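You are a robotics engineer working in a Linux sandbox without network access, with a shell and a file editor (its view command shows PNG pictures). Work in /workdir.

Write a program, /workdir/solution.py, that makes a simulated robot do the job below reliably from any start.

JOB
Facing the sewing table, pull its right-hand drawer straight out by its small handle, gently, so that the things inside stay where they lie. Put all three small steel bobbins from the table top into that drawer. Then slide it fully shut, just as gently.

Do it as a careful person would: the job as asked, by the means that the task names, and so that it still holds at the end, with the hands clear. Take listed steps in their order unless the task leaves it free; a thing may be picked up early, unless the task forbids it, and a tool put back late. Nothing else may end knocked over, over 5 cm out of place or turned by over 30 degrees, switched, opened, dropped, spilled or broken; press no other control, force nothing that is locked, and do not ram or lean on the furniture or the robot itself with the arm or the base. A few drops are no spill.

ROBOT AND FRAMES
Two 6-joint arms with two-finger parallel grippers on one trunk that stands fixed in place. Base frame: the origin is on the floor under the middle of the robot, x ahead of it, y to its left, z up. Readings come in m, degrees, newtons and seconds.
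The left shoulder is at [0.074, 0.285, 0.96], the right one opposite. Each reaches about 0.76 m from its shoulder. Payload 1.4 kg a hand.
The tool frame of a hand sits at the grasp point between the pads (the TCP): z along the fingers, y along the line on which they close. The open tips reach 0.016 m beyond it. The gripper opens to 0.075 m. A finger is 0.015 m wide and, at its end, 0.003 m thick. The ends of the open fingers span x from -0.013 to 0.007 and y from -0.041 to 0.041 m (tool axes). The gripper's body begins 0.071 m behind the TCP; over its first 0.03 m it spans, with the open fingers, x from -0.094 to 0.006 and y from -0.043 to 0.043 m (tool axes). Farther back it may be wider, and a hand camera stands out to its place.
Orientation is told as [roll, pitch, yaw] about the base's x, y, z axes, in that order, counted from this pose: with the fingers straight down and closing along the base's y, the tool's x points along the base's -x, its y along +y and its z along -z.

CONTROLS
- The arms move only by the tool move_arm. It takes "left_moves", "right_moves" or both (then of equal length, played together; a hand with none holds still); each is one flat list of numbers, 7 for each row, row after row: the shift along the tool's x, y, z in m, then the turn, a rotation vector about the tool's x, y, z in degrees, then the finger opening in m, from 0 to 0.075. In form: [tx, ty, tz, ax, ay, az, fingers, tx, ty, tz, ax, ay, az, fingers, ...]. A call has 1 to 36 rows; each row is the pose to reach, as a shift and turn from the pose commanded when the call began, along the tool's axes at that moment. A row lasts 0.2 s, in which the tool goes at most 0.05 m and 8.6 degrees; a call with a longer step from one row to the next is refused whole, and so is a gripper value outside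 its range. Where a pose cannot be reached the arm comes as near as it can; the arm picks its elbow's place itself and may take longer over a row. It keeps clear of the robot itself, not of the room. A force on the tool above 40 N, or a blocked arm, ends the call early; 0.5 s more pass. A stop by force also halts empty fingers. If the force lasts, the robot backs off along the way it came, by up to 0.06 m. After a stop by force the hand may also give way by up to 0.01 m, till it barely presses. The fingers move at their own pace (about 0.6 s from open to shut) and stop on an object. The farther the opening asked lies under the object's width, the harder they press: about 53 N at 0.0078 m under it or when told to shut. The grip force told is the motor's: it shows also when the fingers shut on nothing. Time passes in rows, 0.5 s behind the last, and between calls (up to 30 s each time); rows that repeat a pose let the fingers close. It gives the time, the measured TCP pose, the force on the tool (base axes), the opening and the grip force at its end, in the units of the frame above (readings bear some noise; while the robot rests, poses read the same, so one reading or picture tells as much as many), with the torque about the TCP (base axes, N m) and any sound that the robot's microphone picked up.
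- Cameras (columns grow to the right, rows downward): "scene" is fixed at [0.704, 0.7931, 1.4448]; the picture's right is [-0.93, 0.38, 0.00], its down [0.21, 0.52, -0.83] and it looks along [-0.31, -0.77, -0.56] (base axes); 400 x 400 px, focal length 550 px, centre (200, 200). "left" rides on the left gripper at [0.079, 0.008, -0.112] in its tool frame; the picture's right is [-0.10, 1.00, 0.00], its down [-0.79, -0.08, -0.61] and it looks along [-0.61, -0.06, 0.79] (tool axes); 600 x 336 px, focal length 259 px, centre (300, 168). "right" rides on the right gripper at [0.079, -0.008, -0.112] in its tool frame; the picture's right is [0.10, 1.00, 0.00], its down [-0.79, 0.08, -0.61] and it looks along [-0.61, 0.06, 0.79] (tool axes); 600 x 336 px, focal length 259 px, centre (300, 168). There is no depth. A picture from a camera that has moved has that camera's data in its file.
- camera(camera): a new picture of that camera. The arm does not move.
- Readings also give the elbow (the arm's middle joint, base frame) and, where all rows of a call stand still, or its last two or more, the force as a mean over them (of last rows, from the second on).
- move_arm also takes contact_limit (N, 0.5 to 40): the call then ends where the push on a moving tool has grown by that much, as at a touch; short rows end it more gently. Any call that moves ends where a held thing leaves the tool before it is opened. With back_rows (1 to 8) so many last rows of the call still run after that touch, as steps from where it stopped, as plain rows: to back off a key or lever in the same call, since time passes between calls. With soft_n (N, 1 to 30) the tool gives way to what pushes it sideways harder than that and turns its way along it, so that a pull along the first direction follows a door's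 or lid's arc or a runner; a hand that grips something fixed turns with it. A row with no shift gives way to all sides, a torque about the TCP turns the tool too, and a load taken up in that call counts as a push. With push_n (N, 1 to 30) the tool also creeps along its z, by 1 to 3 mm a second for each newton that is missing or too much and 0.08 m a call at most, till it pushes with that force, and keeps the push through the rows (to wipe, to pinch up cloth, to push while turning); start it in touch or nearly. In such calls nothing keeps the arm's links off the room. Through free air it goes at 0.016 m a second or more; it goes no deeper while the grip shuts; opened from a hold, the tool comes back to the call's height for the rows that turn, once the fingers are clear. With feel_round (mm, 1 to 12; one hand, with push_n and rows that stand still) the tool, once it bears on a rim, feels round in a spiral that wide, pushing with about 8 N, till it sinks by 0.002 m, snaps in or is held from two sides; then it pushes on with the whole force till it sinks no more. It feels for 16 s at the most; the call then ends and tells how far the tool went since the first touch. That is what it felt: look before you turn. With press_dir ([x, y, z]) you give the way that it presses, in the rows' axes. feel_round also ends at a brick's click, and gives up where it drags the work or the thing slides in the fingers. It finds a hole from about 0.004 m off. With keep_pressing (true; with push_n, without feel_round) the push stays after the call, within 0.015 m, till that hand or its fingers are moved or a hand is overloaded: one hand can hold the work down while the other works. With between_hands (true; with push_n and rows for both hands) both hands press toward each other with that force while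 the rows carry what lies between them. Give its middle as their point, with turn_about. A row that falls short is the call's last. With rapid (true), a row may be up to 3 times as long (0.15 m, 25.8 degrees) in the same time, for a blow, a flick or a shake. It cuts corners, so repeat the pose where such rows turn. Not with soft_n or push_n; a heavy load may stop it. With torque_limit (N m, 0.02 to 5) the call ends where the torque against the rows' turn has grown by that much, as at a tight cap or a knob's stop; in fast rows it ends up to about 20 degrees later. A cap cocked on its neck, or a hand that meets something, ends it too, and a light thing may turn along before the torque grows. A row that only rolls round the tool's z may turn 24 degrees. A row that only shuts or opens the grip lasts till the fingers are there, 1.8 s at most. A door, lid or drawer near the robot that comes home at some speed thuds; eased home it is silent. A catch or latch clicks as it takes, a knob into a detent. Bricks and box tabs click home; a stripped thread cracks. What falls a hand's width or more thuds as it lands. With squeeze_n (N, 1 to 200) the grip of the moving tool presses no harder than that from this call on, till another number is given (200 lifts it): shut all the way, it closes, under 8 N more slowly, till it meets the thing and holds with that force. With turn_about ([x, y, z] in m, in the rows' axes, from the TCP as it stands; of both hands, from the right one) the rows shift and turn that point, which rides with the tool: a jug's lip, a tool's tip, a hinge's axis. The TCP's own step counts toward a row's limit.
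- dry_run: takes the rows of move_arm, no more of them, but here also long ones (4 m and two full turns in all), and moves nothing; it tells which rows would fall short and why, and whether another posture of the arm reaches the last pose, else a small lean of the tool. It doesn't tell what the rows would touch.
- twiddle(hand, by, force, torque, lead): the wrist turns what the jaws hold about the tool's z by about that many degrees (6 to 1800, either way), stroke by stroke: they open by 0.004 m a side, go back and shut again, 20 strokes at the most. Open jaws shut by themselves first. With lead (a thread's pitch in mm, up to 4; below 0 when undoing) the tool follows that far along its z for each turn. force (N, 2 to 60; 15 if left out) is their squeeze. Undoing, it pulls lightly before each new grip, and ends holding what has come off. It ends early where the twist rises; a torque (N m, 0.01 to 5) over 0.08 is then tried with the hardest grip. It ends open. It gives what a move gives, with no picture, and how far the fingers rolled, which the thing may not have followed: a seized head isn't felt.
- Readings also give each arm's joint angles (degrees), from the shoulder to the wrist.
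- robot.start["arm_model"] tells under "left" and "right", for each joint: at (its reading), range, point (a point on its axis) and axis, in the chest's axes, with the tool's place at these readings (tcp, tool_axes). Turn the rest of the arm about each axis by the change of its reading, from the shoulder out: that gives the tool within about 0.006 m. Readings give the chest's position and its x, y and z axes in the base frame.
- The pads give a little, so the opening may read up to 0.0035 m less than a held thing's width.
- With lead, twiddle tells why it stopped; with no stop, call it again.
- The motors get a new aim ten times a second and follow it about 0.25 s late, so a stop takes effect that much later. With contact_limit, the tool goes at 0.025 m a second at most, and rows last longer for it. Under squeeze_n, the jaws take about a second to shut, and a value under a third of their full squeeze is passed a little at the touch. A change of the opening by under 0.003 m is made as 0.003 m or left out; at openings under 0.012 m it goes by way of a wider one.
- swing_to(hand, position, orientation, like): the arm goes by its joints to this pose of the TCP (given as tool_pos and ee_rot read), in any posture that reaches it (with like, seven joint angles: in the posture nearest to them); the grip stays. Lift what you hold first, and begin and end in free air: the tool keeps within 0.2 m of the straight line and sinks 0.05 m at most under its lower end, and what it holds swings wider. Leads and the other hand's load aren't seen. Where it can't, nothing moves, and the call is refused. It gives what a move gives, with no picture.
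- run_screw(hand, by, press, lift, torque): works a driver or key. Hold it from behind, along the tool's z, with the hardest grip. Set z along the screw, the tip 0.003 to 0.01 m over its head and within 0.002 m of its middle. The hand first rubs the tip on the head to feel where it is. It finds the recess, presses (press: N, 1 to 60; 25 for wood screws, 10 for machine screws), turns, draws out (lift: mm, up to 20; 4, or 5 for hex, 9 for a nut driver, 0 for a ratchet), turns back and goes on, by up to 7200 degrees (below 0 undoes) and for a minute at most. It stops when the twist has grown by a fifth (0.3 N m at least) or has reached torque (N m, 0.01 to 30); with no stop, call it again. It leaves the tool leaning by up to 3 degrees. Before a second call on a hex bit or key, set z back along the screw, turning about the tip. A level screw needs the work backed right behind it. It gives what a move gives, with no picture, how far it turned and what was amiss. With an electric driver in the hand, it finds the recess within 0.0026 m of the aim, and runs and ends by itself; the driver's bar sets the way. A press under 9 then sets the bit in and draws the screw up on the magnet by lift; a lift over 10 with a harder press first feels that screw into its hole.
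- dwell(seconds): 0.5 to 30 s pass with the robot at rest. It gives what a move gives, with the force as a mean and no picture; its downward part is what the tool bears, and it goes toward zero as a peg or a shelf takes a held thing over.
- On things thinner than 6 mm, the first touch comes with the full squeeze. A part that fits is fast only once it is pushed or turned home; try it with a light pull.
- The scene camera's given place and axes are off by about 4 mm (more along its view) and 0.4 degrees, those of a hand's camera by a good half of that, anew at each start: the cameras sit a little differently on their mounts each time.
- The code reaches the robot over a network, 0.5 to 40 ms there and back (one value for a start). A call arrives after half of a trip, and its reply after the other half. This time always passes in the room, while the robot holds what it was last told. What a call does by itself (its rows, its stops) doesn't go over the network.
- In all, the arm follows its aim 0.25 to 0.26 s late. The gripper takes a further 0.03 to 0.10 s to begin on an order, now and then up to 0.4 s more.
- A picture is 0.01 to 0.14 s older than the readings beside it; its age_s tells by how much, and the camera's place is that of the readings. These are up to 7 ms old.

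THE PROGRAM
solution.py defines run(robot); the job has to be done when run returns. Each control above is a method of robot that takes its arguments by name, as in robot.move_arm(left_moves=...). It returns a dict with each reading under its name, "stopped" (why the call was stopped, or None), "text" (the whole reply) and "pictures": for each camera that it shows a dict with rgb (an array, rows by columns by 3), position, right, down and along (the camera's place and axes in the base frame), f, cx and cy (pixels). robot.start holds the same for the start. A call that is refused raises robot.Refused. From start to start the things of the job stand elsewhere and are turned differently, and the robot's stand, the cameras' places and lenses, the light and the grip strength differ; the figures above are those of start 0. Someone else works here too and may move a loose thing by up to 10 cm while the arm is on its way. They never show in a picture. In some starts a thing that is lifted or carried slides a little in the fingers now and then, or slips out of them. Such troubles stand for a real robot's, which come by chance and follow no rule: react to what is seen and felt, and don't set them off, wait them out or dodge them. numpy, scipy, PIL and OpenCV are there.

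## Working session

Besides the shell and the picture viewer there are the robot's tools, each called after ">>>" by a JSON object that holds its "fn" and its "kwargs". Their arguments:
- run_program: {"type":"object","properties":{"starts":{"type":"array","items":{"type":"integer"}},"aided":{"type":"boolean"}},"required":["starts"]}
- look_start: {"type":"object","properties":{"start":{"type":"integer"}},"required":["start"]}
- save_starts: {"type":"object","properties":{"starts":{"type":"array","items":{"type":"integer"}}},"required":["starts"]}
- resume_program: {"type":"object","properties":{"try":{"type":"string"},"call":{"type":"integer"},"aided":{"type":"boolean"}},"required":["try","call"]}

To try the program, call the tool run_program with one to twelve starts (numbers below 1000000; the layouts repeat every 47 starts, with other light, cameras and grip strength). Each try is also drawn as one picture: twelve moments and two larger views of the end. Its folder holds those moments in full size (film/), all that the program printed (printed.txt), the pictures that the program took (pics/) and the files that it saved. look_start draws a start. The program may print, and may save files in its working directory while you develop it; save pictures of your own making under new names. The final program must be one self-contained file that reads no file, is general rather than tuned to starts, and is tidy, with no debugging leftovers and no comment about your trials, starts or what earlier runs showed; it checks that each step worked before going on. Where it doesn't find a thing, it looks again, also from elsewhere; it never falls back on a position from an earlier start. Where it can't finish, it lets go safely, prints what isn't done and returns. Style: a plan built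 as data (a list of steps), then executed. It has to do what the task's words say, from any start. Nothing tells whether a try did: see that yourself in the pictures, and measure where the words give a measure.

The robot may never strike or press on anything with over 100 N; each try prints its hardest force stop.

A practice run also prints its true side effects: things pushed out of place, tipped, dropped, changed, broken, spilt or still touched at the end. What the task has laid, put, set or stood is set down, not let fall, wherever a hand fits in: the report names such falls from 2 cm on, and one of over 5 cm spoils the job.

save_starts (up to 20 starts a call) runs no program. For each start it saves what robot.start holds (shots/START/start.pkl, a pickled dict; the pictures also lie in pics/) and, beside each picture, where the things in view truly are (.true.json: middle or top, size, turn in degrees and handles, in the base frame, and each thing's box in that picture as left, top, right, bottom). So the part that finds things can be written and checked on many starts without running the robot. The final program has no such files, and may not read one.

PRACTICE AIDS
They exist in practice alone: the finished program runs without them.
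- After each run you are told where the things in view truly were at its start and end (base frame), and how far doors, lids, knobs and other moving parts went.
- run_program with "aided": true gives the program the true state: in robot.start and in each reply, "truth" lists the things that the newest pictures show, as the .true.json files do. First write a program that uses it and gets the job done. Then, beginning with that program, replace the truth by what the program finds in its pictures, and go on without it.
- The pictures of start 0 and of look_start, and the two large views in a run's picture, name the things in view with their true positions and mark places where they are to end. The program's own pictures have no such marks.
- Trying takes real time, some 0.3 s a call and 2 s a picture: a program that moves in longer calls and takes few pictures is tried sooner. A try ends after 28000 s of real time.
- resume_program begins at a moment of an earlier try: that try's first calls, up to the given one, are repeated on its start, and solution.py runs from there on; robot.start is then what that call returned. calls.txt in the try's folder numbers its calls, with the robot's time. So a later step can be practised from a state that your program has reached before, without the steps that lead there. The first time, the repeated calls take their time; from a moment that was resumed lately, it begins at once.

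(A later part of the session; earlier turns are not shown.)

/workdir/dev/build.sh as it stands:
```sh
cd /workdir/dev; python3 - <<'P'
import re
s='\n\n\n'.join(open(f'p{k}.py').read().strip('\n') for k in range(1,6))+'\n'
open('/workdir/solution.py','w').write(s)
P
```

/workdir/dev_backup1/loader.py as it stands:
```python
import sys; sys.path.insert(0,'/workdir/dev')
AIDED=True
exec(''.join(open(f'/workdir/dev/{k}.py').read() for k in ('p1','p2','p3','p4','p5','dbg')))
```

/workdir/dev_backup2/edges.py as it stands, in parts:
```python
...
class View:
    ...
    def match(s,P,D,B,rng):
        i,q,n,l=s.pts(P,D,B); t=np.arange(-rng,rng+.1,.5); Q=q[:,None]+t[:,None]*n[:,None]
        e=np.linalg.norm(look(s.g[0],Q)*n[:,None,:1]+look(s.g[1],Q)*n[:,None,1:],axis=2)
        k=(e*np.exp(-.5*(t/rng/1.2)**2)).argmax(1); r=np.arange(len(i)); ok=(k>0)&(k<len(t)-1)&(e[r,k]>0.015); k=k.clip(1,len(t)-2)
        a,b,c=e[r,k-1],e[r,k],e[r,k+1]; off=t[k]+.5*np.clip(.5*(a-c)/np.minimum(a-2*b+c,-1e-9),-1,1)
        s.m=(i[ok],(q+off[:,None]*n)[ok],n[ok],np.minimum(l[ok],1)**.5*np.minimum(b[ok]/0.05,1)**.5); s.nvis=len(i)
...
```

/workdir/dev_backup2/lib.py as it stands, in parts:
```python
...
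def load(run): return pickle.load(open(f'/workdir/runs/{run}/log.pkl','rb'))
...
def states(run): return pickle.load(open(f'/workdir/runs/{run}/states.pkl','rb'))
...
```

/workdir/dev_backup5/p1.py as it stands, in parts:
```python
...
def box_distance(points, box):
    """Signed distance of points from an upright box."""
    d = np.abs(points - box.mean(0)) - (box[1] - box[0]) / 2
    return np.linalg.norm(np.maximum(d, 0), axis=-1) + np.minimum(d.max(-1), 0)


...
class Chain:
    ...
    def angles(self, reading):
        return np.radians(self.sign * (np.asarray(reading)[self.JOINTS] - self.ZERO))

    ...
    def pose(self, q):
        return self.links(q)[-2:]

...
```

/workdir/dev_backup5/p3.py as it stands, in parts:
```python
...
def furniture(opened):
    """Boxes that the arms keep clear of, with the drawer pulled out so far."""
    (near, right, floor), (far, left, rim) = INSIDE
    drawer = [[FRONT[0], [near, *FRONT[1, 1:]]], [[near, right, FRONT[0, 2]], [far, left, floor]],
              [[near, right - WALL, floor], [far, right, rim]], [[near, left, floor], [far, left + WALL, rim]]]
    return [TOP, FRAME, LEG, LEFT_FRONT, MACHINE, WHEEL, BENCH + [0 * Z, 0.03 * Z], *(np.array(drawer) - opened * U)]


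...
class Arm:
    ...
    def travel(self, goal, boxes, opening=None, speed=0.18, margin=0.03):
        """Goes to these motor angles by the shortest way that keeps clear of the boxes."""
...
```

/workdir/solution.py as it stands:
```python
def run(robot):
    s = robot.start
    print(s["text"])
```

View /tmp/m451.png

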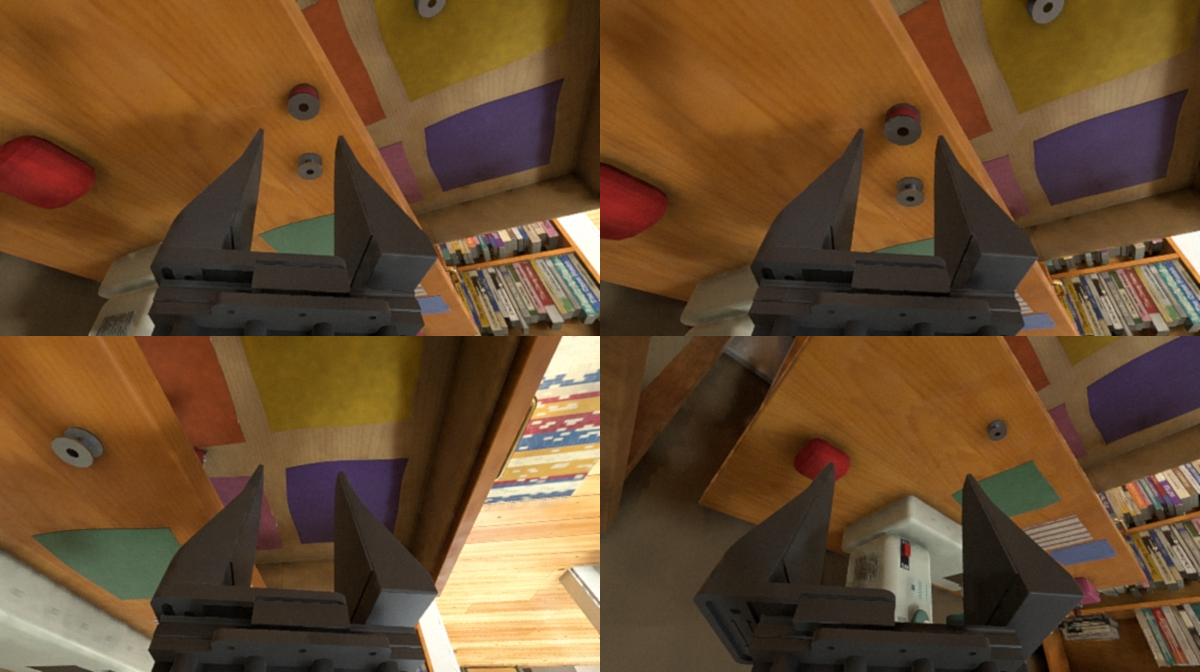

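```bash
cd /workdir; cat dev/loader.py; ls runs/*/trace.txt | wc -l; ls runs/*/log.pkl | wc -l; grep -h -i "grip" runs/01[5-9]*/trace.txt | head -20
```

```text
import sys; sys.path.insert(0,'/workdir/dev')
MODE=''
exec(''.join(open(f'/workdir/dev/{k}.py').read() for k in ('p1','p2','p3','p4','p5','dbg')))
80
87
#14 grip 0 0.0096 [ -0.6  -2.3 670.1] dip 25
#22 grip 0.036 0.0355 [-247.1    1.1  667.4] dip 25
#34 grip 0 0.0215 [ 223.6 -269.1  770.5] dip 54
#39 grip 0.033100000000000004 0.0329 [ -72.2 -162.1  663.2] dip 54
#48 grip 0 0.0296 [ 158.3 -207.1  769.7] dip 51
#53 grip 0.0416 0.0414 [-112.6 -195.   665.9] dip 75
#61 grip 0 0.0 [ 255.3 -195.2  804. ] dip 33
#68 grip 0.042 0.0422 [ 186.8 -260.1  814.2] dip 34
#75 grip 0 0.0211 [ 205.7 -242.3  770.8] dip 54
#80 grip 0.0327 0.0329 [-111.7 -160.7  664.2] dip 62
#90 grip 0 0.0096 [-242.8   -2.7  670.4] dip 25
#110 grip 0.036 0.0355 [  1.9  -1.2 671.4] dip 26
#119 grip 0 0.0096 [ -3.4  -3.3 670.4] dip 26
#126 grip 0.036 0.0359 [ -2.7  -5.9 668.2] dip 26
#14 grip 0 0.0099 [ -0.   -3.8 671.8] dip 35
#22 grip 0.036 0.0359 [-246.1   -2.7  672.7] dip 35
#34 grip 0 0.0213 [  25.8 -218.6  773.2] dip 78
#39 grip 0.033299999999999996 0.0332 [ -73.4 -142.9  664.6] dip 76
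#49 grip 0 0.0295 [  66.6 -226.1  771.6] dip 81
#54 grip 0.041499999999999995 0.0416 [-92.2 -81.8 664.4] dip 75
```

```bash
cd /workdir; python3 - <<'EOF'
import glob,re,collections
rows=[]
for f in sorted(glob.glob('runs/*/trace.txt')):
    L=[l for l in open(f) if ' grip ' in l]
    for i,l in enumerate(L):
        m=re.match(r'#(\d+) grip 0 ([\d.]+) \[(.*)\] dip (\d+)',l)
        if m and float(m[2])>0.0125:
            nxt=L[i+1].strip() if i+1<len(L) else ''
            rows.append((float(m[2]),f.split('/')[1],int(m[4]),nxt))
h=collections.Counter(round(r[0]*1000) for r in rows)
print(sorted(h.items()))
for r in sorted(rows):
    if r[0]>0.0225 or r[0]<0.0195: print(r)
EOF
cat dev/dbg.py
```

```text
[(21, 33), (22, 4), (29, 6), (30, 12)]
(0.0289, '018_start175', 66, '#74 grip 0.0409 0.0407 [-95.3 -80.9 661.9] dip 69')
(0.0291, '018_start73', 42, '#77 grip 0.0411 0.0411 [-70.   15.7 658. ] dip 55')
(0.0291, '018_start77', 54, '#49 grip 0.0411 0.0411 [ -78.9 -164.8  663.4] dip 55')
(0.0292, '011_start48', 51, '#128 grip 0.0409 0.0411 [-112.4 -196.5  666.7] dip 75')
(0.0293, '016_start50', 81, '#69 grip 0.041 0.0409 [-131.7 -156.9  663.7] dip 89')
(0.0293, '016_start58', 72, '#79 grip 0.0413 0.0414 [-85.9 -42.7 668. ] dip 54')
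(0.0295, '009_start47', 45, '#86 grip 0 0.0295 [ 245.3 -300.7  768.5] dip 45')
(0.0295, '009_start47', 45, '#95 grip 0 0.0209 [ 245.2 -301.4  769.1] dip 45')
(0.0295, '009_start47', 48, '#77 grip 0 0.0295 [ 244.1 -299.9  769.3] dip 45')
(0.0295, '011_start47', 48, '#76 grip 0.041499999999999995 0.0416 [-72.8 -17.8 672.1] dip 54')
(0.0295, '016_start50', 81, '#54 grip 0.041499999999999995 0.0416 [-92.2 -81.8 664.4] dip 75')
(0.0295, '016_start58', 78, '#49 grip 0.041499999999999995 0.0414 [ -85.4 -135.5  665.6] dip 75')
(0.0295, '018_start60', 45, '#69 grip 0.041499999999999995 0.0415 [-71.8 -65.9 660.5] dip 55')
(0.0296, '016_start48', 51, '#53 grip 0.0416 0.0414 [-112.6 -195.   665.9] dip 75')
(0.0296, '018_start95', 54, '#60 grip 0.0416 0.0415 [-113.6 -201.7  664.1] dip 76')
(0.0297, '018_start60', 75, '#51 grip 0.0417 0.0417 [ -94.5 -145.6  656.1] dip 76')
(0.0297, '018_start73', 54, '#44 grip 0.0417 0.0417 [ -68.2 -164.4  657.7] dip 55')
(0.03, '018_start72', 72, '#45 grip 0.0417 0.0417 [ -80.4 -166.   655.6] dip 69')
# development wrapper: logging and (optionally) the true table place
from rec import Rec
import time,pickle
np.set_printoptions(precision=1,suppress=True,linewidth=200)
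_run=run
def _wrap(cls,name,show):
    f=getattr(cls,name)
    def g(self,*a,**k):
        out=f(self,*a,**k); show(self,out,*a,**k); return out
    setattr(cls,name,g)
def _n(): return f'#{len(_R.log)-1}'
_wrap(Estimate,'see_table',lambda e,o,p,*a,**k: len(_R.log)<12 or print(_n(),' table',p.side,o,'dr %.1f'%(e['drawer'][0]*1e3),'place',e['table']*[1e3,1e3,57.3]))
_wrap(Estimate,'fit_edges',lambda e,o,*a: setattr(e,'_share',o[2].mean()))
_wrap(Estimate,'see_bobbin',lambda e,o,p,s: print(_n(),' bobbin %.2f'%e._share,s[:2]*1e3,e['bobbin']*1e3))
_wrap(Job,'take_stock',lambda j,o,*a,**k: print(_n(),' top',*[b[:2]*1e3 for b in j.on_top],'in',*[b[:2]*1e3 for b in j.stowed],'cu',*[b.mean(0)[:2]*1e3 for b in j.cushion.boxes]))
def _sl(a,o,position,*x,**k): print(_n(),'slide',a.side,position*1e3,'err',(a.pose()[0]-position)*1e3,'F',np.array(a.read('contact_force'))@a.estimate.table()[1],'w %.1f'%(a.read('grip_width')*1e3),a.reply['stopped'] or '',*[l for l in a.reply['text'].split('\n') if not l.startswith(('left','right','chest','time'))])
_wrap(Arm,'slide',_sl)
_wrap(Arm,'travel',lambda a,o,g,*x,**k: _sl(a,o,a.pose(g)[0]) )
_wrap(Arm,'grip',lambda a,o,w,**k: print(_n(),'grip',w,a.read('grip_width'),a.read('gripper_force'),a.pose()[0]*1e3,'dip %.0f'%np.degrees(np.arcsin(-a.pose()[1][2,2]))))
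def _extra(a): return [l for l in a.reply['text'].split('\n') if not l.startswith(('left','right','chest','time'))]
_wrap(Arm,'bear',lambda a,o,sh,t,f,sp,*g: print(_n(),'bear',sh*1e3,'f',f,'at',a.pose()[0]*1e3,'F',np.array(a.read('contact_force'))@a.estimate.table()[1],'rot',Rotation.from_matrix(a.pose()[1]@t.T).as_rotvec(degrees=True),*_extra(a)))
def _pl(a,o,*x,**k):
    if _extra(a) and not _extra(a)[0].startswith('stops so far'): print('note',_n(),*_extra(a))
_wrap(Arm,'play',_pl)
_quiet=False
_S=[]
_wrap(Job,'look',lambda j,o,a: _S.append(dict(i=len(_R.log)-1,side=a.side,mean=j.estimate.mean.copy(),cov=j.estimate.cov.copy(),top=copy.deepcopy(j.on_top),stowed=copy.deepcopy(j.stowed),cushion=copy.deepcopy(j.cushion.boxes))))
_wrap(Job,'find_table',lambda j,o: print(_n(),'found',j.table_found,j.estimate['table']*[1e3,1e3,57.3]))
def _tb(j,*a):
    if 'truth' in j.robot.start:
        H=[np.array(t['handles'][0]) for t in j.robot.start['truth'] if t['name']=='sewing table right drawer'][0]
        o=[o for n,k,o in _R.log if n=='camera'][-1]; print(_n(),'  true',*[((np.array(t['centre'])-H*[1,1,0])@spin(2,-np.pi/4))*1e3 for t in o['truth'] if t['name']=='bobbin'])
_wrap(Job,'take_stock',_tb); _wrap(Job,'sight',_tb)
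def _true_open(j,tag,side):
    if 'truth' not in j.robot.start or j.opened>0.02: return
    H=[np.array(t['handles'][0]) for t in j.robot.start['truth'] if t['name']=='sewing table right drawer'][0]
    c=j.robot.camera(camera=side)
    print('gap',tag,['%.1f'%(-(np.array(t['handles'][0])-H)@np.array([1,-1,0])/2**.5*1e3) for t in c['truth'] if t['name']=='sewing table right drawer'],'u %.1f'%(j.arms[side].pose()[0][0]*1e3))
def _leave(self):
    arm, self.at_handle = self.at_handle, None
    _true_open(self,'pushed',arm.side); arm.relax(); _true_open(self,'relaxed',arm.side)
    arm.grip(HANDLE_OPENING); _true_open(self,'opened',arm.side)
    position, tool = arm.pose()
    arm.slide(position - 0.06 * tool[:, 2]); _true_open(self,'left',arm.side)
    self.look(arm)
def _ins(j,o):
    if 'truth' not in j.robot.start: return
    H=[np.array(t['handles'][0]) for t in j.robot.start['truth'] if t['name']=='sewing table right drawer'][0]
    c=[o for n,k,o in _R.log if n=='camera'][-1]
    print('inspected %.1f+-%.1f true'%(j.opened*1e3,j.estimate.spread('drawer')*1e3),*['%.1f'%(-(np.array(t['handles'][0])-H)@np.array([1,-1,0])/2**.5*1e3) for t in c['truth'] if t['name']=='sewing table right drawer'])
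_wrap(Job,'inspect_drawer',_ins)
if 'gap' in MODE: Job.leave_handle=_leave
if MODE=='drag':
    def make_plan(job):
        def far():
            job.rest(job.arms['left']); job.find_bobbins()
            for _ in range(3):
                b=max(job.on_top,key=job.picker.distance); job.on_top=[c for c in job.on_top]
                if plan_pinch(job.picker,b,0,job.things(b)): print('pinchable now',b*1e3); return
                print('drag',b*1e3); job.draw_nearer(b)
        n=[0]
        def once(): n[0]+=1; return n[0]>1
        return [Step("find the sewing table", job.find_table, lambda: job.table_found, 3, True),Step('drag',far,once,1,False)]

if 'drawer' in MODE:
    _mp=make_plan
    def make_plan(job): return [s for s in _mp(job) if 'bobbin' not in s.task]
if MODE=='tip':
    exec(open('/workdir/dev/x_tip.py').read())
if MODE=='tip2':
    exec(open('/workdir/dev/x_tip2.py').read())
if MODE=='shut':
    exec(open('/workdir/dev/x_shut.py').read())
if MODE.startswith('grip'):
    exec(open('/workdir/dev/x_grip.py').read())
def run(robot):
    global _R
    _R=Rec(robot); _out=sys.stdout; sys.stdout=open('trace.txt','w')
    try: _run(_R)
    finally:
        _R.save(); pickle.dump(_S,open('states.pkl','wb')); sys.stdout.close(); sys.stdout=_out; print(*[l for l in open('trace.txt') if not l.startswith(('#','true'))],sep='',end='')
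```

```bash
cd /workdir; cat dev/x_grip.py; ls dev; grep -l "grip" runs/*/solution.py | head; for d in runs/*; do if grep -q "MODE='grip" $d/solution.py 2>/dev/null; then echo $d; head -c 1500 $d/printed.txt; fi; done
```

```text
def _true(job):
    H=[np.array(t['handles'][0]) for t in job.robot.start['truth'] if t['name']=='sewing table right drawer'][0]
    return [(((np.array(t['centre'])-H*[1,1,0])@spin(2,-np.pi/4)),t) for t in _R.log[-1][2]['truth'] if t['name']=='bobbin']
def make_plan(job):
    def go():
        arm=job.picker; job.rest(job.arms['left']); job.find_bobbins(); rng=np.random.default_rng(int(job.estimate['table'][0]*1e6))
        home=np.array([0.11,-0.13,0.757]); b=min(job.on_top,key=lambda c:np.linalg.norm(c-home))
        others=[c for c in job.on_top if c is not b]
        cands=[np.array([u,v,.757]) for u in np.arange(.07,.17,.01) for v in np.arange(-.22,-.08,.01)]
        home=max(cands,key=lambda c:min(nearest(c,others)[0],.11)-2*max(0,arm.distance(c)-.56)-.1*np.linalg.norm(c-home))
        res=[]
        def mine():
            return min(_true(job),key=lambda t:-nearest(t[0],others)[0])
        for n in range(TRIALS):
            job.view(b,0.3); c,t=mine()
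            pass
            if abs(c[2]-.757)>.002: print('EXP tipped or fell',c); break
            b=job.on_top[nearest(c,job.on_top)[1]]
            dip,along,up,rel=trial(rng)
            if np.linalg.norm(b-home)>0.025: dip,along,up,rel=max(45,min(75,75-300*(arm.distance(b)-.56))),0,-1,0
            turn=t['turn']+45 if 'turn' in t else [v for k,v in t.items() if 'turn' in k or 'yaw' in k][0]+45
            heading=(turn+rel-5)%90+5
            tool=aim(heading,dip); pos=pinch_place(b,tool)+along*1e-3*spin(2,np.radians(heading))[:,0]+up*1e-3*Z
            if not arm.solve(pos,tool)[1]: print('EXP unreachable'); continue
            off=pos-b; b2=job.close_in(b,pos,tool,BOBBIN_OPENING)
            if b2 is None: print('EXP lost'); continue
            b=b2; arm.settle(b+off,tool,0.0015); p0=arm.pose()[0]; c0=mine()[0]; ax=spin(2,np.radians(heading))
            if TOUCH:
                arm.bear(-0.008*Z,tool,-2*Z,0.01); p,tl=arm.pose(); tips=hand_balls(BOBBIN_OPENING)[0]; low=(p[2]+tl[2]@tips[:,:3].T-tips[:,3]).min()-TOP_Z
                print('EXP touch dip %d lowest %.1f'%(dip,low*1e3)); arm.relax(); arm.slide(b+off+0.006*Z,tool); arm.settle(b+off,tool,0.0015); p0=arm.pose()[0]
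            how=HOW[n%len(HOW)]; ws=[]
            for sq in how:
                try: arm.grip(0)
                except Setback as e: pass
                ws.append(round(arm.read('grip_width')*1e3,1))
            c1,t1=mine(); e=(p0-pinch_place(b,tool))@ax*1e3; w=arm.read('grip_width')*1e3
            print('#',how,'d%d r%d a%.0f'%(dip,abs(rel-45),e[0]),*ws,'mv %.0f'%((c1-c0)@ax*1e3)[0])
            job.look(arm); print('#G',len(_R.log)-1,*b,*(c1-c0),w)
            job.forget(b)
            if w>26 and CARRY:
                p=arm.pose()[0]; ws=[]
                try:
                    arm.slide(p+0.012*Z,speed=0.05); ws.append(arm.read('grip_width'))
                    for d in (-0.05,0,-0.05,0):
                        arm.slide(p+0.012*Z+d*ax[:,0],tool,0.12); ws.append(arm.read('grip_width'))
                except Setback as e: print('EXP   dropped')
                print('EXP   carry',np.array(ws)*1e3,'tilt',mine()[1]['tilt']); arm.slide(p,tool,0.03); w=arm.read('grip_width')*1e3
            if w>12 and np.linalg.norm(b-home)>0.02:
                p=arm.pose()[0]; arm.slide(p+0.012*Z); arm.slide(home+off+0.012*Z,tool); arm.slide(home+off,tool,0.03); b=home
            arm.grip(BOBBIN_OPENING); arm.slide(arm.pose()[0]+0.05*Z)
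    n=[0]
    def once(): n[0]+=1; return n[0]>1
    return [Step("find the sewing table", job.find_table, lambda: job.table_found, 3, True),Step('grip',go,once,1,False)]
TRIALS,TOUCH,HOW,CARRY=24,False,[(200,)],False
def trial(rng): return rng.choice([43,50,60,70,80]),rng.uniform(-4,4),0,45+rng.choice([-1,1])*rng.uniform(15,21)
__pycache__
a.jpg
b.png
ba.py
ba2.py
ba_2.pkl
ba_3.pkl
ba_8.pkl
build.sh
c.png
camerr.py
chroma.py
crop.py
dbg.py
det.pkl
ed.py
edges.py
final_v1.py
final_v2.py
final_v3.py
fing.py
fing2.py
fit1.py
fit2.py
fit3.py
geo.json
hands.jpg
kin.py
layouts.pkl
lib.py
loader.py
lying.pkl
med_left.png
med_right.png
mkdata.py
mklying.py
mont.py
mosaic.py
p1.py
p2.py
p3.py
p4.py
p5.py
pics.py
places.pkl
rec.py
replay.py
scene0.jpg
scene1.jpg
scene2.jpg
scene3.jpg
sheet.py
sheet2.py
summ.py
t_bar.py
t_cont.py
t_cu.py
t_cu2.py
t_det.py
t_draw.py
t_ease.py
t_est.py
t_ev.py
t_feat.py
t_find.py
t_handle.py
t_held.py
t_hold.py
t_k.py
t_lag.py
t_ly.py
t_ly2.py
t_ly3.py
t_ly4.py
t_mem.py
t_ov.py
t_ov2.py
t_over.py
t_plan.py
t_pull.py
t_pull2.py
t_push.py
t_res.py
t_scene.py
t_show.py
t_shut.py
t_tint.py
x_grip.py
x_shut.py
x_tip.py
x_tip2.py
zoom.py
runs/007_start0/solution.py
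runs/020_start75/solution.py
runs/020_start85/solution.py
runs/021_start122/solution.py
runs/021_start132/solution.py
runs/023_start169/solution.py
runs/023_start179/solution.py
runs/024_start216/solution.py
runs/024_start226/solution.py
runs/026_start279/solution.py
runs/020_start75
EXP {'name': 'bobbin', 'centre': [0.579, -0.223, 0.757], 'size': [0.022, 0.022, 0.014], 'yaw': 39.0, 'tilt': 0, 'foot_top_z': [0.75, 0.764]}
EXP touch dip 72 lowest -0.2
EXP dip 72 rel 0 along 0.4 lat 0.3 up -1.9 -> w 21.3 moved [1.4 0.1 0. ] hand [ 0.1 -0.2  1.8] est err [2.  2.3 0. ]
EXP touch dip 78 lowest 0.8
EXP dip 78 rel 38 along -4.9 lat 0.5 up 2.9 -> w 29.7 moved [ 0.2 -1.   0. ] hand [ 0.6  0.3 -1.6] est err [-4.3  2.7  0. ]
EXP touch dip 45 lowest 1.4
EXP dip 45 rel 44 along 6.4 lat -0.1 up -0.6 -> w 29.9 moved [-0.1  1.   0. ] hand [ 0.1 -0.6 -0.7] est err [-5.5  4.3  0. ]
EXP touch dip 45 lowest 0.1
EXP dip 45 rel 48 along -2.4 lat 1.0 up -0.1 -> w 29.9 moved [-0.  1.  0.] hand [ 0.4 -0.1  0.2] est err [-5.7  3.8  0. ]
EXP touch dip 45 lowest 2.1
EXP dip 45 rel 46 along -5.4 lat 0.1 up 0.2 -> w 29.9 moved [0. 0. 0.] hand [-0.3 -0.9 -0.3] est err [-4.9  3.3  0. ]
EXP touch dip 45 lowest 0.5
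EXP dip 45 rel 39 along 3.1 lat -1.0 up 3.8 -> w 0.0 moved [0. 0. 0.] hand [3.4 0.7 2.5] est err [55.4 76.4  0. ]
EXP touch dip 75 lowest 1.2
EXP dip 75 rel 0 along 0.0 lat 0.2 up -1.0 -> w 21.3 moved [0. 0. 0.] hand [ 2.5 -0.7 -0.2] est err [1.9 4.6 0. ]
EXP touch dip 60 lowest 0.7
EXP dip 60 rel 30 along 1.1 lat -1.7 up -0.5 -> w 28.8 moved [-0.3 -1.4  0. ] hand [ 0.5 -0.1  0.2] est err [-5.2  0.3  0. ]
EXP touch dip 78 lowest 1.6
EXP dip 78 rel 59 along -1.2 lat -0.1 up -0.7 -> w 29.3 moved [0. 0. 0.] hand [ 0.6 -0.   0.4] est err [-2.5  2.1  0. ]
EXP touch dip 60 lowest 2.1runs/020_start85
EXP {'name': 'bobbin', 'centre': [0.64, -0.265, 0.757], 'size': [0.022, 0.022, 0.014], 'yaw': 58.0, 'tilt': 0, 'foot_top_z': [0.75, 0.764]}
EXP touch dip 58 lowest 0.1
EXP dip 58 rel 0 along 0.3 lat 1.1 up -1.4 -> w 21.8 moved [-0.8 -0.5  0. ] hand [-0.5  0.2  0.4] est err [-1.9  1.3  0. ]
EXP touch dip 45 lowest -0.1
EXP dip 45 rel 37 along 4.2 lat 0.0 up 2.3 -> w 29.7 moved [ 0.9 -1.1  0. ] hand [-1.  -0.  -1.5] est err [0.5 2.4 0. ]
EXP touch dip 60 lowest -0.8
EXP dip 60 rel 46 along -5.1 lat 0.8 up 2.9 -> w 29.7 moved [-0.2 -1.   0. ] hand [0.7 0.2 0.5] est err [-0.9  2.7  0. ]
EXP touch dip 78 lowest 1.9
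EXP dip 78 rel 33 along 2.7 lat -0.2 up 0.8 -> w 29.4 moved [-0.1 -2.   0. ] hand [-0.1 -1.   0.4] est err [-0.2  2.   0. ]
EXP touch dip 78 lowest -0.8
EXP dip 78 rel 48 along -0.7 lat 0.8 up 2.6 -> w 29.7 moved [0.6 1.9 2. ] hand [0.3 0.4 3. ] est err [-0.7  3.   0. ]
EXP touch dip 45 lowest -1.3
EXP stop
EXP dip 45 rel 34 along -4.1 lat 0.1 up -0.3 -> w 0.0 moved [21.1  5.8  0. ] hand [-0.1 -1.3 -0.5] est err [-2.2  2.8  0. ]
EXP touch dip 45 lowest -0.7
EXP dip 45 rel 53 along 0.8 lat -1.2 up 1.5 -> w 29.4 moved [-0.5 -0.9  0. ] hand [ 1.5 -2.   0.6] est err [-0.   3.8  0. ]
EXP touch dip 60 lowest -0.8
EXP dip 60 rel 38 along 1.7 lat 0.4 up 3.6 -> w 29.7 moved [-1.2 -0.8  0. ] hand [-1.3 -1.2 -0.6] est err [-1.1  1.7  0. ]
EXP touch dip 78 lowest -1.3
EXP dip 78 rel 45 along -2.4 lat 1.4 up 3.0 -> w 30.0 moved [ 0.6 -1.3  0. ] hand [-0.9 -0.7 -0.9] est err [-1.4  2runs/021_start122
EXP dip 72 rel 0 along 0.6 lat 0.7 up -1.0 -> w 21.3 moved [0.6 0.8] est [0.6 3. ]
EXP dip 60 rel 25 along 6.7 lat 0.6 up 0.8 -> w 21.3 moved [-4.5 -2.1] est [-5.   0.6]
EXP dip 60 rel 63 along -7.2 lat -2.1 up 3.3 -> w 21.0 moved [10.9 -2.3] est [1.7 3.6]
EXP dip 45 rel 66 along 12.0 lat -0.1 up -0.5 -> w 21.3 moved [-6.1  0.6] est [-2.3  4.5]
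EXP dip 60 rel 54 along -3.4 lat -0.6 up 1.5 -> w 29.4 moved [-0.4 -3.6] est [-5.1 -0.1]
EXP   carry [29.4 29.4 29.4 29.4 29.4] tilt 0
EXP dip 45 rel 58 along -4.2 lat -0.2 up -1.3 -> w 21.0 moved [10.8  0.6] est [-3.5  0.8]
EXP dip 45 rel 36 along 11.3 lat 0.5 up 0.6 -> w 0.0 moved [-13.5  -1.2] est [-1.5  4.4]
EXP dip 45 rel 57 along -4.7 lat 0.7 up -0.8 -> w 29.1 moved [0.4 0.9] est [1.6 4.4]
EXP   carry [29.1 29.1 29.1 29.1 29.1] tilt 0
EXP dip 45 rel 38 along 6.9 lat 0.5 up -1.2 -> w 29.7 moved [0.1 1. ] est [-1.1  5. ]
EXP   carry [29.7 29.7 29.7 29.7 29.7] tilt 1
EXP dip 45 rel 63 along 6.1 lat 0.5 up 1.9 -> w 21.3 moved [-5.8 -0.2] est [0.4 4.3]
EXP dip 60 rel 27 along 10.7 lat -0.7 up -0.8 -> w 0.0 moved [-12.2  -3.4] est [-2.5  0.6]
EXP dip 45 rel 26 along -6.5 lat -0.2 up 1.1 -> w 21.0 moved [9.2 0.7] est [2.3 2.5]
EXP dip 45 rel 34 along 9.1 lat -0.4 up -0.4 -> w 0.0 moved [-11.   -1.4] est [-3.7  0.9]
EXP dip 45 rel 59 along 12.9 lat 0.5 up 1.2 -> w 0.0 moved [-9.1  0.2] est [-0.5  4.2]
EXP dip 75 rel 0 along -0.7 lat -0.6 up -1.7 -> w 21.3 moved [ 0.2 -3.6] est [-3.9  0.5]
EXP dip 60 rel 29 along 5.5 lat 0.2 up 1.1 -> w 2runs/021_start132
EXP dip 58 rel 0 along -0.3 lat -1.6 up -3.3 -> w 21.8 moved [ 0.2 -2.2] est [-3.2  1.8]
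EXP dip 60 rel 27 along -5.1 lat 0.2 up 0.3 -> w 0.3 moved [11.1 -1.2] est [-1.3  3.3]
EXP dip 60 rel 58 along 10.6 lat 2.7 up 1.9 -> w 20.8 moved [-9.7 -1.5] est [-2.7  1.8]
EXP dip 45 rel 58 along 8.9 lat -0.4 up 0.5 -> w 0.0 moved [-13.9  -1.1] est [0.1 3.9]
EXP dip 45 rel 52 along 10.1 lat -0.5 up 1.6 -> w 21.1 moved [-6.  -1.2] est [-2.2  3.1]
EXP dip 45 rel 55 along -6.0 lat -1.3 up -1.0 -> w 29.4 moved [0. 0.] est [4.6 1.5]
EXP   carry [29.4 29.4 29.4 29.4 29.4] tilt 0
EXP dip 45 rel 57 along 9.5 lat -0.9 up -1.7 -> w 21.1 moved [-9.9  0.4] est [3.6 2.2]
EXP dip 45 rel 26 along 10.3 lat 3.8 up 4.6 -> w 21.1 moved [-4.  3.] est [-1.8  2.8]
EXP dip 45 rel 56 along 9.9 lat 1.9 up 0.4 -> w 21.4 moved [-8.9  0.5] est [-0.4  3.2]
EXP dip 60 rel 54 along 9.4 lat 2.4 up 0.6 -> w 21.8 moved [-6.9 -2.3] est [-1.6  2.1]
EXP dip 45 rel 56 along -3.5 lat 1.3 up 0.6 -> w 29.4 moved [-0.2 -2.2] est [0.9 4. ]
EXP   carry [29.4 29.4 29.4 29.4 29.4] tilt 0
EXP dip 45 rel 32 along 10.8 lat 0.8 up 1.7 -> w 0.0 moved [-12.    0.5] est [3.4 2.1]
EXP dip 75 rel 0 along -0.7 lat -0.5 up -1.8 -> w 21.4 moved [ 0.5 -2.2] est [-2.3  0. ]
EXP dip 45 rel 63 along -3.9 lat -0.8 up -0.6 -> w 21.1 moved [9.8 2.1] est [-0.5  3.1]
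EXP dip 60 rel 58 along 9.3 lat -2.5 up 0.9 -> w 0.6 moved [-22.1   3.6] est [-0.2  0.7]
EXP dip 45 rel 29 along 5.3 lat 0.7 up 0.9 -> w 28.8 moved [0. 0.] est [-0.9  2.1]
EXP   carry [28runs/023_start169
EXP (25,) d55 r17 a1 21.5 mv 11
EXP (200,) d55 r16 a-2 28.4 mv 0
EXP (2, 25) d45 r16 a-0 29.0 28.7 mv 1
EXP (25,) d70 r17 a2 21.5 mv 17
EXP (2, 25) d70 r16 a0 29.4 28.4 mv 0
EXP (25,) d70 r16 a-0 9.6 mv 19
EXP (200,) d70 r16 a1 28.4 mv 1
EXP (2, 25) d45 r14 a-3 24.8 0.0 mv 23
EXP (25,) d70 r14 a3 29.0 mv 1
EXP (200,) d45 r14 a0 28.4 mv 1
EXP (2, 25) d55 r17 a1 29.4 28.4 mv 1
EXP (25,) d70 r16 a-0 28.7 mv 0
EXP (200,) d55 r16 a1 28.1 mv -0
EXP (2, 25) d55 r14 a0 29.4 28.7 mv 1
EXP (25,) d45 r15 a0 28.7 mv -0
EXP (200,) d70 r16 a-0 28.1 mv 0
EXP (2, 25) d45 r15 a1 28.4 28.1 mv -0
EXP (25,) d45 r13 a-0 29.4 mv 1
EXP (200,) d55 r14 a1 28.7 mv 3
EXP (2, 25) d45 r16 a-0 29.0 28.7 mv 0
EXP (25,) d55 r15 a1 28.7 mv 1
EXP (200,) d45 r13 a0 28.7 mv 0
EXP (2, 25) d45 r17 a0 29.0 21.8 mv 6
EXP (25,) d70 r13 a-2 29.0 mv 1
EXP (200,) d70 r16 a-1 21.5 mv 2
EXP (2, 25) d45 r16 a-1 29.4 28.4 mv -0
EXP (25,) d45 r15 a0 28.4 mv 0
EXP (200,) d55 r14 a0 28.4 mv 0
EXP (2, 25) d55 r15 a0 29.4 28.7 mv 1
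EXP (25,) d45 r13 a0 29.0 mv 2
EXP (200,) d45 r13 a1 29.0 mv 1
EXP (2, 25) d45 r15 a0 29.4 28.7 mv -1
EXP (25,) d70 r13 a-1 28.7 mv 1
EXP (200,) d55 r16 a1 28.1 mv 4
EXP (2, 25) d45 r14 a1 29.7 29.0 mv 1
EXP (25,) d70 r17 a1 28.7 mv 1
EXP (200,) d45 r13 a1 28.7 mv 0
EXP (2, 25) d55 r13 a1 29.7 29.0 mv 1
EXP (25,) d70 r16 a-1 28.7 mv 1
EXP (200,) d70 r14 a0 28.7 mv 1
EXP (2, 25) d55 r14 a-2 30.0 29.0 mv -1
EXP (25,) d45 r16 a-1 21.5 mv 8
EXP (200,) d70 r15 a-0 28.4 mv 1
All steps are done.
runs/023_start179
EXP (25,) d70 r13 a-1 28.7 mv 0
EXP (200,) d55 r17 a-2 21.5 mv 6
EXP (2, 25) d45 r17 a-0 0.0 0.0 mv 0
EXP (200,) d45 r14 a0 28.4 mv -1
EXP (2, 25) d45 r13 a-0 29.7 29.0 mv -0
EXP (25,) d55 r14 a1 28.7 mv 0
EXP (200,) d55 r16 a1 28.4 mv 0
EXP (2, 25) d70 r14 a1 29.4 29.0 mv -0
EXP (25,) d55 r15 a0 28.7 mv 0
EXP (200,) d45 r17 a1 21.1 mv 13
EXP (2, 25) d45 r13 a0 29.4 29.0 mv 0
EXP (25,) d55 r14 a-1 28.7 mv 1
EXP (200,) d45 r17 a-1 20.5 mv 15
EXP (2, 25) d70 r16 a0 29.4 28.7 mv 0
While trying to grip: the right arm was stopped (stopped in row 5 (right hand): the held thing left the tool; the commanded pose is now the measured one).
All steps are done.
runs/024_start216
EXP unreachable
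All steps are done.
runs/024_start226
EXP unreachable
All steps are done.
```

>>> {"fn": "resume_program", "kwargs": {"try": "038_start451", "call": 65, "aided": true}}

```text
start 451: the program ran to its end; ended at 146 s after 0 calls; force stops 0; side effects: bobbin is still touched; picture: runs/040_start451/film.png
truly, at the start (base frame, m): sewing table right drawer middle [0.752, -0.246, 0.651], slid to 0.0 (shut 0.0, open 0.34); bobbin middle [0.579, -0.223, 0.757], turned 39.0 degrees; bobbin middle [0.511, -0.245, 0.757], turned 64.0 degrees; bobbin middle [0.454, -0.363, 0.757], turned -138.0 degrees; rough stone middle [0.328, -0.547, 0.865], turned 116.0 degrees; rough stone middle [0.371, -0.592, 0.864], turned -103.0 degrees; rough stone middle [0.275, -0.601, 0.863], turned 160.0 degrees; stone tray middle [0.297, -0.622, 0.862], turned -135.0 degrees; rough stone middle [0.318, -0.644, 0.864], turned 169.0 degrees
truly, at the end (base frame, m): sewing table right drawer middle [0.545, -0.04, 0.651], slid to 0.2916 (shut 0.0, open 0.34); bobbin middle [0.579, -0.223, 0.757], turned 39.0 degrees; sewing table right drawer inside top [0.584, -0.078, 0.636], turned -135.0 degrees; bobbin middle [0.492, -0.097, 0.671], turned 88.0 degrees; bobbin middle [0.448, -0.14, 0.645], turned -97.0 degrees; yellow cloth square middle [0.443, -0.096, 0.637], its own corners [[0.45, 0.022, 0.637], [0.328, -0.093, 0.637], [0.434, -0.209, 0.637], [0.556, -0.095, 0.637]], 100% lying open; orange cloth square middle [0.577, -0.23, 0.637], its own corners [[0.584, -0.113, 0.637], [0.462, -0.227, 0.637], [0.568, -0.343, 0.637], [0.69, -0.229, 0.637]], 100% lying open; purple cloth square middle [0.598, 0.059, 0.637], its own corners [[0.606, 0.177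, 0.637], [0.484, 0.063, 0.637], [0.59, -0.054, 0.637], [0.712, 0.061, 0.637]], 100% lying open; pink cloth square middle [0.733, -0.075, 0.637], its own corners [[0.74, 0.043, 0.637], [0.618, -0.072, 0.637], [0.724, -0.188, 0.637], [0.846, -0.074, 0.637]], 100% lying open; green patch middle [0.743, -0.153, 0.751], its own corners [[0.747, -0.045, 0.751], [0.639, -0.146, 0.751], [0.738, -0.256, 0.751], [0.845, -0.154, 0.751]], 100% lying open; pin cushion middle [0.636, -0.467, 0.77]; striped patch middle [0.898, 0.003, 0.751], its own corners [[0.902, 0.11, 0.751], [0.795, 0.009, 0.751], [0.894, -0.1, 0.751], [1.001, 0.001, 0.751]], 100% lying open
truly, parts that move: sewing table right drawer slides from 0 (shut) to 340 (open) mm: 0 at the start, 0 to 291.6 on the way, 291.6 at the end
time: 146.3
left_tool_pos: [0.3598, 0.3221, 1.0224]
left_ee_rot: [-0.2, -30.4, -34.8]
left_contact_force: [0.8, 0.1, -0.8]
left_ft_torque: [0.05, -0.04, 0.05]
left_grip_width: 0.0752
left_gripper_force: 0.0
left_joint angles: [-10.5, -6.8, 0.0, 102.8, 61.8, 68.8, -41.1]
left_elbow: [0.049, 0.298, 1.2219]
right_tool_pos: [0.4873, -0.1021, 0.6841]
right_ee_rot: [0.8, -5.0, 27.7]
right_contact_force: [0.4, 0.0, 0.2]
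right_ft_torque: [-0.03, 0.04, 0.05]
right_grip_width: 0.0288
right_gripper_force: 56.1
right_joint angles: [24.7, 71.6, 0.0, 59.7, 43.9, 88.9, -2.9]
right_elbow: [0.3059, -0.1868, 1.043]
right joints allow a turn about the tool's z of: [120.0, -120.0]
chest position: [0.0, -0.0, 0.9601]
chest axes: [[1.0, 0.0, 0.0], [0.0, 1.0, 0.0], [0.0, 0.0, 1.0]]
```

```bash
cd /workdir; sh dev/build.sh; cmp solution.py dev/final_v3.py; sed -n 1,110p dev/p1.py; cat dev/rec.py; cat dev/t_held.py
```

```text
"""Open the sewing table's right-hand drawer, put the three bobbins in, and shut it.

The table is found by its edges.  Every hand picture then refines one estimate that holds the
table's place, the drawer's opening, the bobbins' places and the errors of the arms and cameras.

Things are placed in the table's frame: its origin is on the floor under the middle of the shut
drawer's handle, u runs into the table, v to the left of someone facing it, z up.
"""
import copy
import re
from collections import namedtuple

import cv2
import numpy as np
from scipy import ndimage
from scipy.spatial.transform import Rotation

# ---------------------------------------------------------------- sizes of the things (m)

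TOP_Z = 0.75
HANDLE, BAR_RADIUS = np.array([0.0, 0.0, 0.67]), 0.005
TOP = np.array([[0.014, -0.335, 0.72], [0.594, 0.865, TOP_Z]])
FRONT = np.array([[0.034, -0.262, 0.622], [0.052, 0.262, 0.717]])
LEFT_FRONT = FRONT + [0, 0.53, 0]
LEG = np.array([[0.034, -0.315, 0.45], [0.084, -0.265, 0.72]])
FRAME = np.array([[0.055, -0.305, 0.63], [0.574, 0.835, 0.72]])
MACHINE = np.array([[0.25, -0.08, TOP_Z], [0.6, 0.865, 1.11]])
WHEEL = np.array([[0.31, -0.1, 0.93], [0.415, -0.08, 1.03]])
BENCH = np.array([[0.0, -1.7, 0.72], [0.6, -0.415, 0.85]])
INSIDE = np.array([[0.064, -0.2385, 0.636], [0.46, 0.2385, 0.706]])
WALL = 0.012
PULL, AJAR = 0.30, 0.04
STRONGEST, RUNNER = 32, 0.001
DRAG_PRESS = 3
TRUNK = np.array([[[-0.15, -0.4, 0.8], [0.16, 0.4, 0.86]], [[-0.085, -0.085, 0], [0.085, 0.085, 0.8]]])
BOBBIN_RADIUS, BOBBIN_HEIGHT = 0.011, 0.014

U, V, Z = np.eye(3)
WIDE, HANDLE_OPENING, BOBBIN_OPENING = 0.075, 0.036, 0.042


class Setback(Exception):
    """An attempt at a step did not work."""


class Stopped(Setback):
    """The robot ended a move early."""


# ---------------------------------------------------------------- geometry

def unit(v):
    return v / np.maximum(np.linalg.norm(v, axis=-1, keepdims=True), 1e-12)


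def spin(axis, angle):
    """Rotation matrices about the coordinate axis 0, 1 or 2."""
    c, s = np.cos(angle), np.sin(angle)
    m = np.zeros(np.shape(angle) + (3, 3))
    a, b = (axis + 1) % 3, (axis + 2) % 3
    m[..., axis, axis] = 1
    m[..., a, a], m[..., a, b], m[..., b, a], m[..., b, b] = c, -s, s, c
    return m


FINGERS_DOWN = np.diag([-1.0, 1.0, -1.0])


def aim(heading, dip, roll=0.0):
    """Tool axes for fingers that point to a heading and dip below the level (degrees)."""
    heading, dip, roll = (np.radians(np.asarray(a, float)) for a in (heading, dip, roll))
    return spin(2, heading) @ spin(1, dip - np.pi / 2) @ FINGERS_DOWN @ spin(2, roll)


def grid(*axes):
    return [a.ravel() for a in np.meshgrid(*axes, indexing="ij")]


def nearest(point, others):
    """The level distance to the nearest of some other points, and its index."""
    return min(((np.hypot(*(point - other)[:2]), k) for k, other in enumerate(others)), default=(np.inf, 0))


def box_distance(points, box):
    """Signed distance of points from an upright box."""
    d = np.abs(points - box.mean(0)) - (box[1] - box[0]) / 2
    return np.linalg.norm(np.maximum(d, 0), axis=-1) + np.minimum(d.max(-1), 0)


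def in_sight(points, eye, boxes):
    """Which points no box hides from the eye."""
    ray = points - eye
    ray = np.where(np.abs(ray) < 1e-9, 1e-9, ray)
    free = np.ones(len(points), bool)
    for low, high in boxes:
        a, b = (low + 3e-4 - eye) / ray, (high - 3e-4 - eye) / ray
        enter, leave = np.minimum(a, b).max(1), np.maximum(a, b).min(1)
        free &= ~((enter < leave) & (leave > 0) & (enter < 1))
    return free


def along_line(a, b, step):
    """Points on a segment, with its direction at each."""
    a, b = np.asarray(a, float), np.asarray(b, float)
    count = max(2, int(np.linalg.norm(b - a) / step))
    share = (np.arange(count)[:, None] + 0.5) / count
    return np.hstack([a + share * (b - a), np.tile(unit(b - a), (count, 1))])


def box_edges(box, step):
import pickle,os
class Rec:
    """wraps the robot, keeps every call and reply"""
    def __init__(s,robot):
        s.r=robot; s.start=robot.start; s.Refused=robot.Refused; s.log=[('start',{},robot.start)]
    def __getattr__(s,n):
        f=getattr(s.r,n)
        def g(**k):
            out=f(**k); s.log.append((n,k,out)); return out
        return g
    def save(s,name='log.pkl'):
        pickle.dump(s.log,open(name,'wb'))
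from lib import *
ims=[]
for run in ('024_start216','024_start226'):
    log=load(run); S=states(run); job=Job(types.SimpleNamespace(start=log[0][2])); e=job.estimate
    for l in open(f'/workdir/runs/{run}/trace.txt'):
        if not l.startswith('#G'): continue
        v=np.array(l.split()[1:],float); i=int(v[0]); b=v[1:4]; d=v[4:7]; w=v[7]
        s=[s for s in S if s['i']==i][0]; e.mean,e.cov=s['mean'].copy(),s['cov'].copy(); p=picture_at(job,log,s)
        pos,tool=e.tool('right',p.angles); ahead=unit(np.cross(tool[:,1],Z)); ahead*=np.sign(ahead@(tool[:,2]-tool[:,0]))
        eye,ax=e.camera(p)
        middle=b+((pos-b)@tool[:,1])*tool[:,1]
        offs=np.arange(-20,21)*.001; o,sd=grid(offs,[-.002,-.001,0,.001,.002])
        C=middle+o[:,None]*ahead+sd[:,None]*tool[:,1]; rims=bobbin_rims(eye-b)
        px,ah=(p.project(C[:,None]+rims[:,:3]+st*rims[:,3:],eye,ax) for st in (0,.002))
        fit=p.edge_score(px,normals_of(px,ah),1).mean(1); k=fit.argmax()
        far=fit[abs(o-o[k])>.005].max()
        print(i,'dip %.0f w %.1f true %.1f found %.1f fit %.2f next %.2f'%(np.degrees(np.arcsin(-tool[2,2])),w,d@ahead*1e3,o[k]*1e3,fit[k],far))
        if abs(d@ahead)>.007 or len(ims)<2:
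            ims.append(cv2.resize(np.uint8(p.rgb[70:200,240:370]),None,fx=2,fy=2,interpolation=cv2.INTER_CUBIC))
ims=(ims+[ims[0]*0]*10)[:10]
cv2.imwrite('/tmp/ov.png',np.vstack([np.hstack(ims[:5]),np.hstack(ims[5:])])[...,::-1])
```

```bash
cd /workdir/dev; cat lib.py; cat > t_edge.py <<'EOF'
from lib import *
import glob
for d in sorted(glob.glob('/workdir/runs/01[689]_*')):
    run=d.split('/')[-1]
    try: log=load(run); S=states(run)
    except Exception as e: continue
    job=Job(types.SimpleNamespace(start=log[0][2])); e=job.estimate; arm=job.picker
    prev=log[0][2]; out=[]
    for i,(n,k,o) in enumerate(log):
        if n!='move_arm': continue
        if 'right_moves' in k and 0.018<prev['right_grip_width']<0.032 and prev['right_gripper_force']>30:
            s=[s for s in S if s['i']<i][-1]
            if len(s['mean'])!=len(e.mean): break
            e.mean=s['mean'].copy()
            q0=arm.chain.angles(prev['right_joint angles']); q1=arm.chain.angles(o['right_joint angles'])
            p0,p1=arm.pose(q0)[0],arm.pose(q1)[0]
            if p0[2]>0.76 and p1[2]<0.73:
                arm.reply=prev; got=[]; arm.follow=lambda path,*a,**k: got.append(path)
                arm.travel(q1,furniture(e['drawer'][0]),speed=.12,margin=.012)
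                P,T=arm.pose(got[0]); c=P+T@np.array([-.002,0,.0012]); c[:,2]+=(0.757+0.026-c[0,2])
                g=box_distance(c,TOP+[[-.0155,0,-.007],[0,0,.007]])
                out.append('%.0f(%d) u%.0f'%(g.min()*1e3,len(P),p1[0]*1e3))
        prev=o
    print(run,*out)
EOF
python3 t_edge.py
```

```text
import sys,pickle
sys.path.insert(0,'/workdir/dev')
exec(''.join(open(f'/workdir/dev/{k}.py').read() for k in ('p1','p2','p3','p4','p5')))
np.set_printoptions(precision=2,suppress=True,linewidth=200)
def load(run): return pickle.load(open(f'/workdir/runs/{run}/log.pkl','rb'))
def commands(log,side):
    """commanded poses after each call, by composing rows"""
    ch=Chain(log[0][2],side); p,R=ch.pose(ch.angles(log[0][2][side+'_joint angles'])); out=[]
    for n,k,o in log:
        m=k.get(side+'_moves')
        if m is not None:
            r=np.array(m).reshape(-1,7)[-1]; p=p+R@r[:3]; R=R@Rotation.from_rotvec(r[3:6],degrees=True).as_matrix()
        out.append((p,R))
    return ch,out
import types,glob,os
def states(run): return pickle.load(open(f'/workdir/runs/{run}/states.pkl','rb'))
def to_table(log):
    H=[np.array(t['handles'][0]) for t in log[0][2]['truth'] if t['name']=='sewing table right drawer'][0]
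    return lambda p: (np.array(p)-H*[1,1,0])@spin(2,-np.pi/4)
def last_move(log,i):
    while log[i][0]=='camera': i-=1
    return log[i][2]
def restore(job,s):
    e=job.estimate; e.mean,e.cov=s['mean'].copy(),s['cov'].copy()
    job.on_top,job.stowed,job.cushion=copy.deepcopy((s['top'],s['stowed'],s['cushion'])); job.table_found=True
def picture_at(job,log,s):
    o=last_move(log,s['i']); side=s['side']
    p=Picture(log[s['i']][2]['pictures'][side],side,job.arms[side].chain.angles(o[side+'_joint angles']),o[side+'_grip_width'])
    job.estimate.hide_hand(p); return p
016_start48
016_start50
016_start57
016_start58
016_start64
016_start81
018_start134 8(40) u-85 26(40) u-65 2(40) u-80
018_start175 26(40) u-74 6(40) u-93 7(40) u-111
018_start60 26(40) u-93 26(40) u-74 26(40) u-72
018_start67 26(40) u-76 26(40) u-78 26(40) u-80
018_start72 26(40) u-81 5(40) u-68 26(40) u-123
018_start73 26(40) u-73 26(40) u-73 26(40) u-73
018_start77 26(40) u-82 26(40) u-66 11(40) u-120
018_start95 26(40) u-74 19(40) u-111 15(40) u-94
019_start107
019_start108
019_start110
019_start111
019_start114
019_start120
019_start123
019_start142
```

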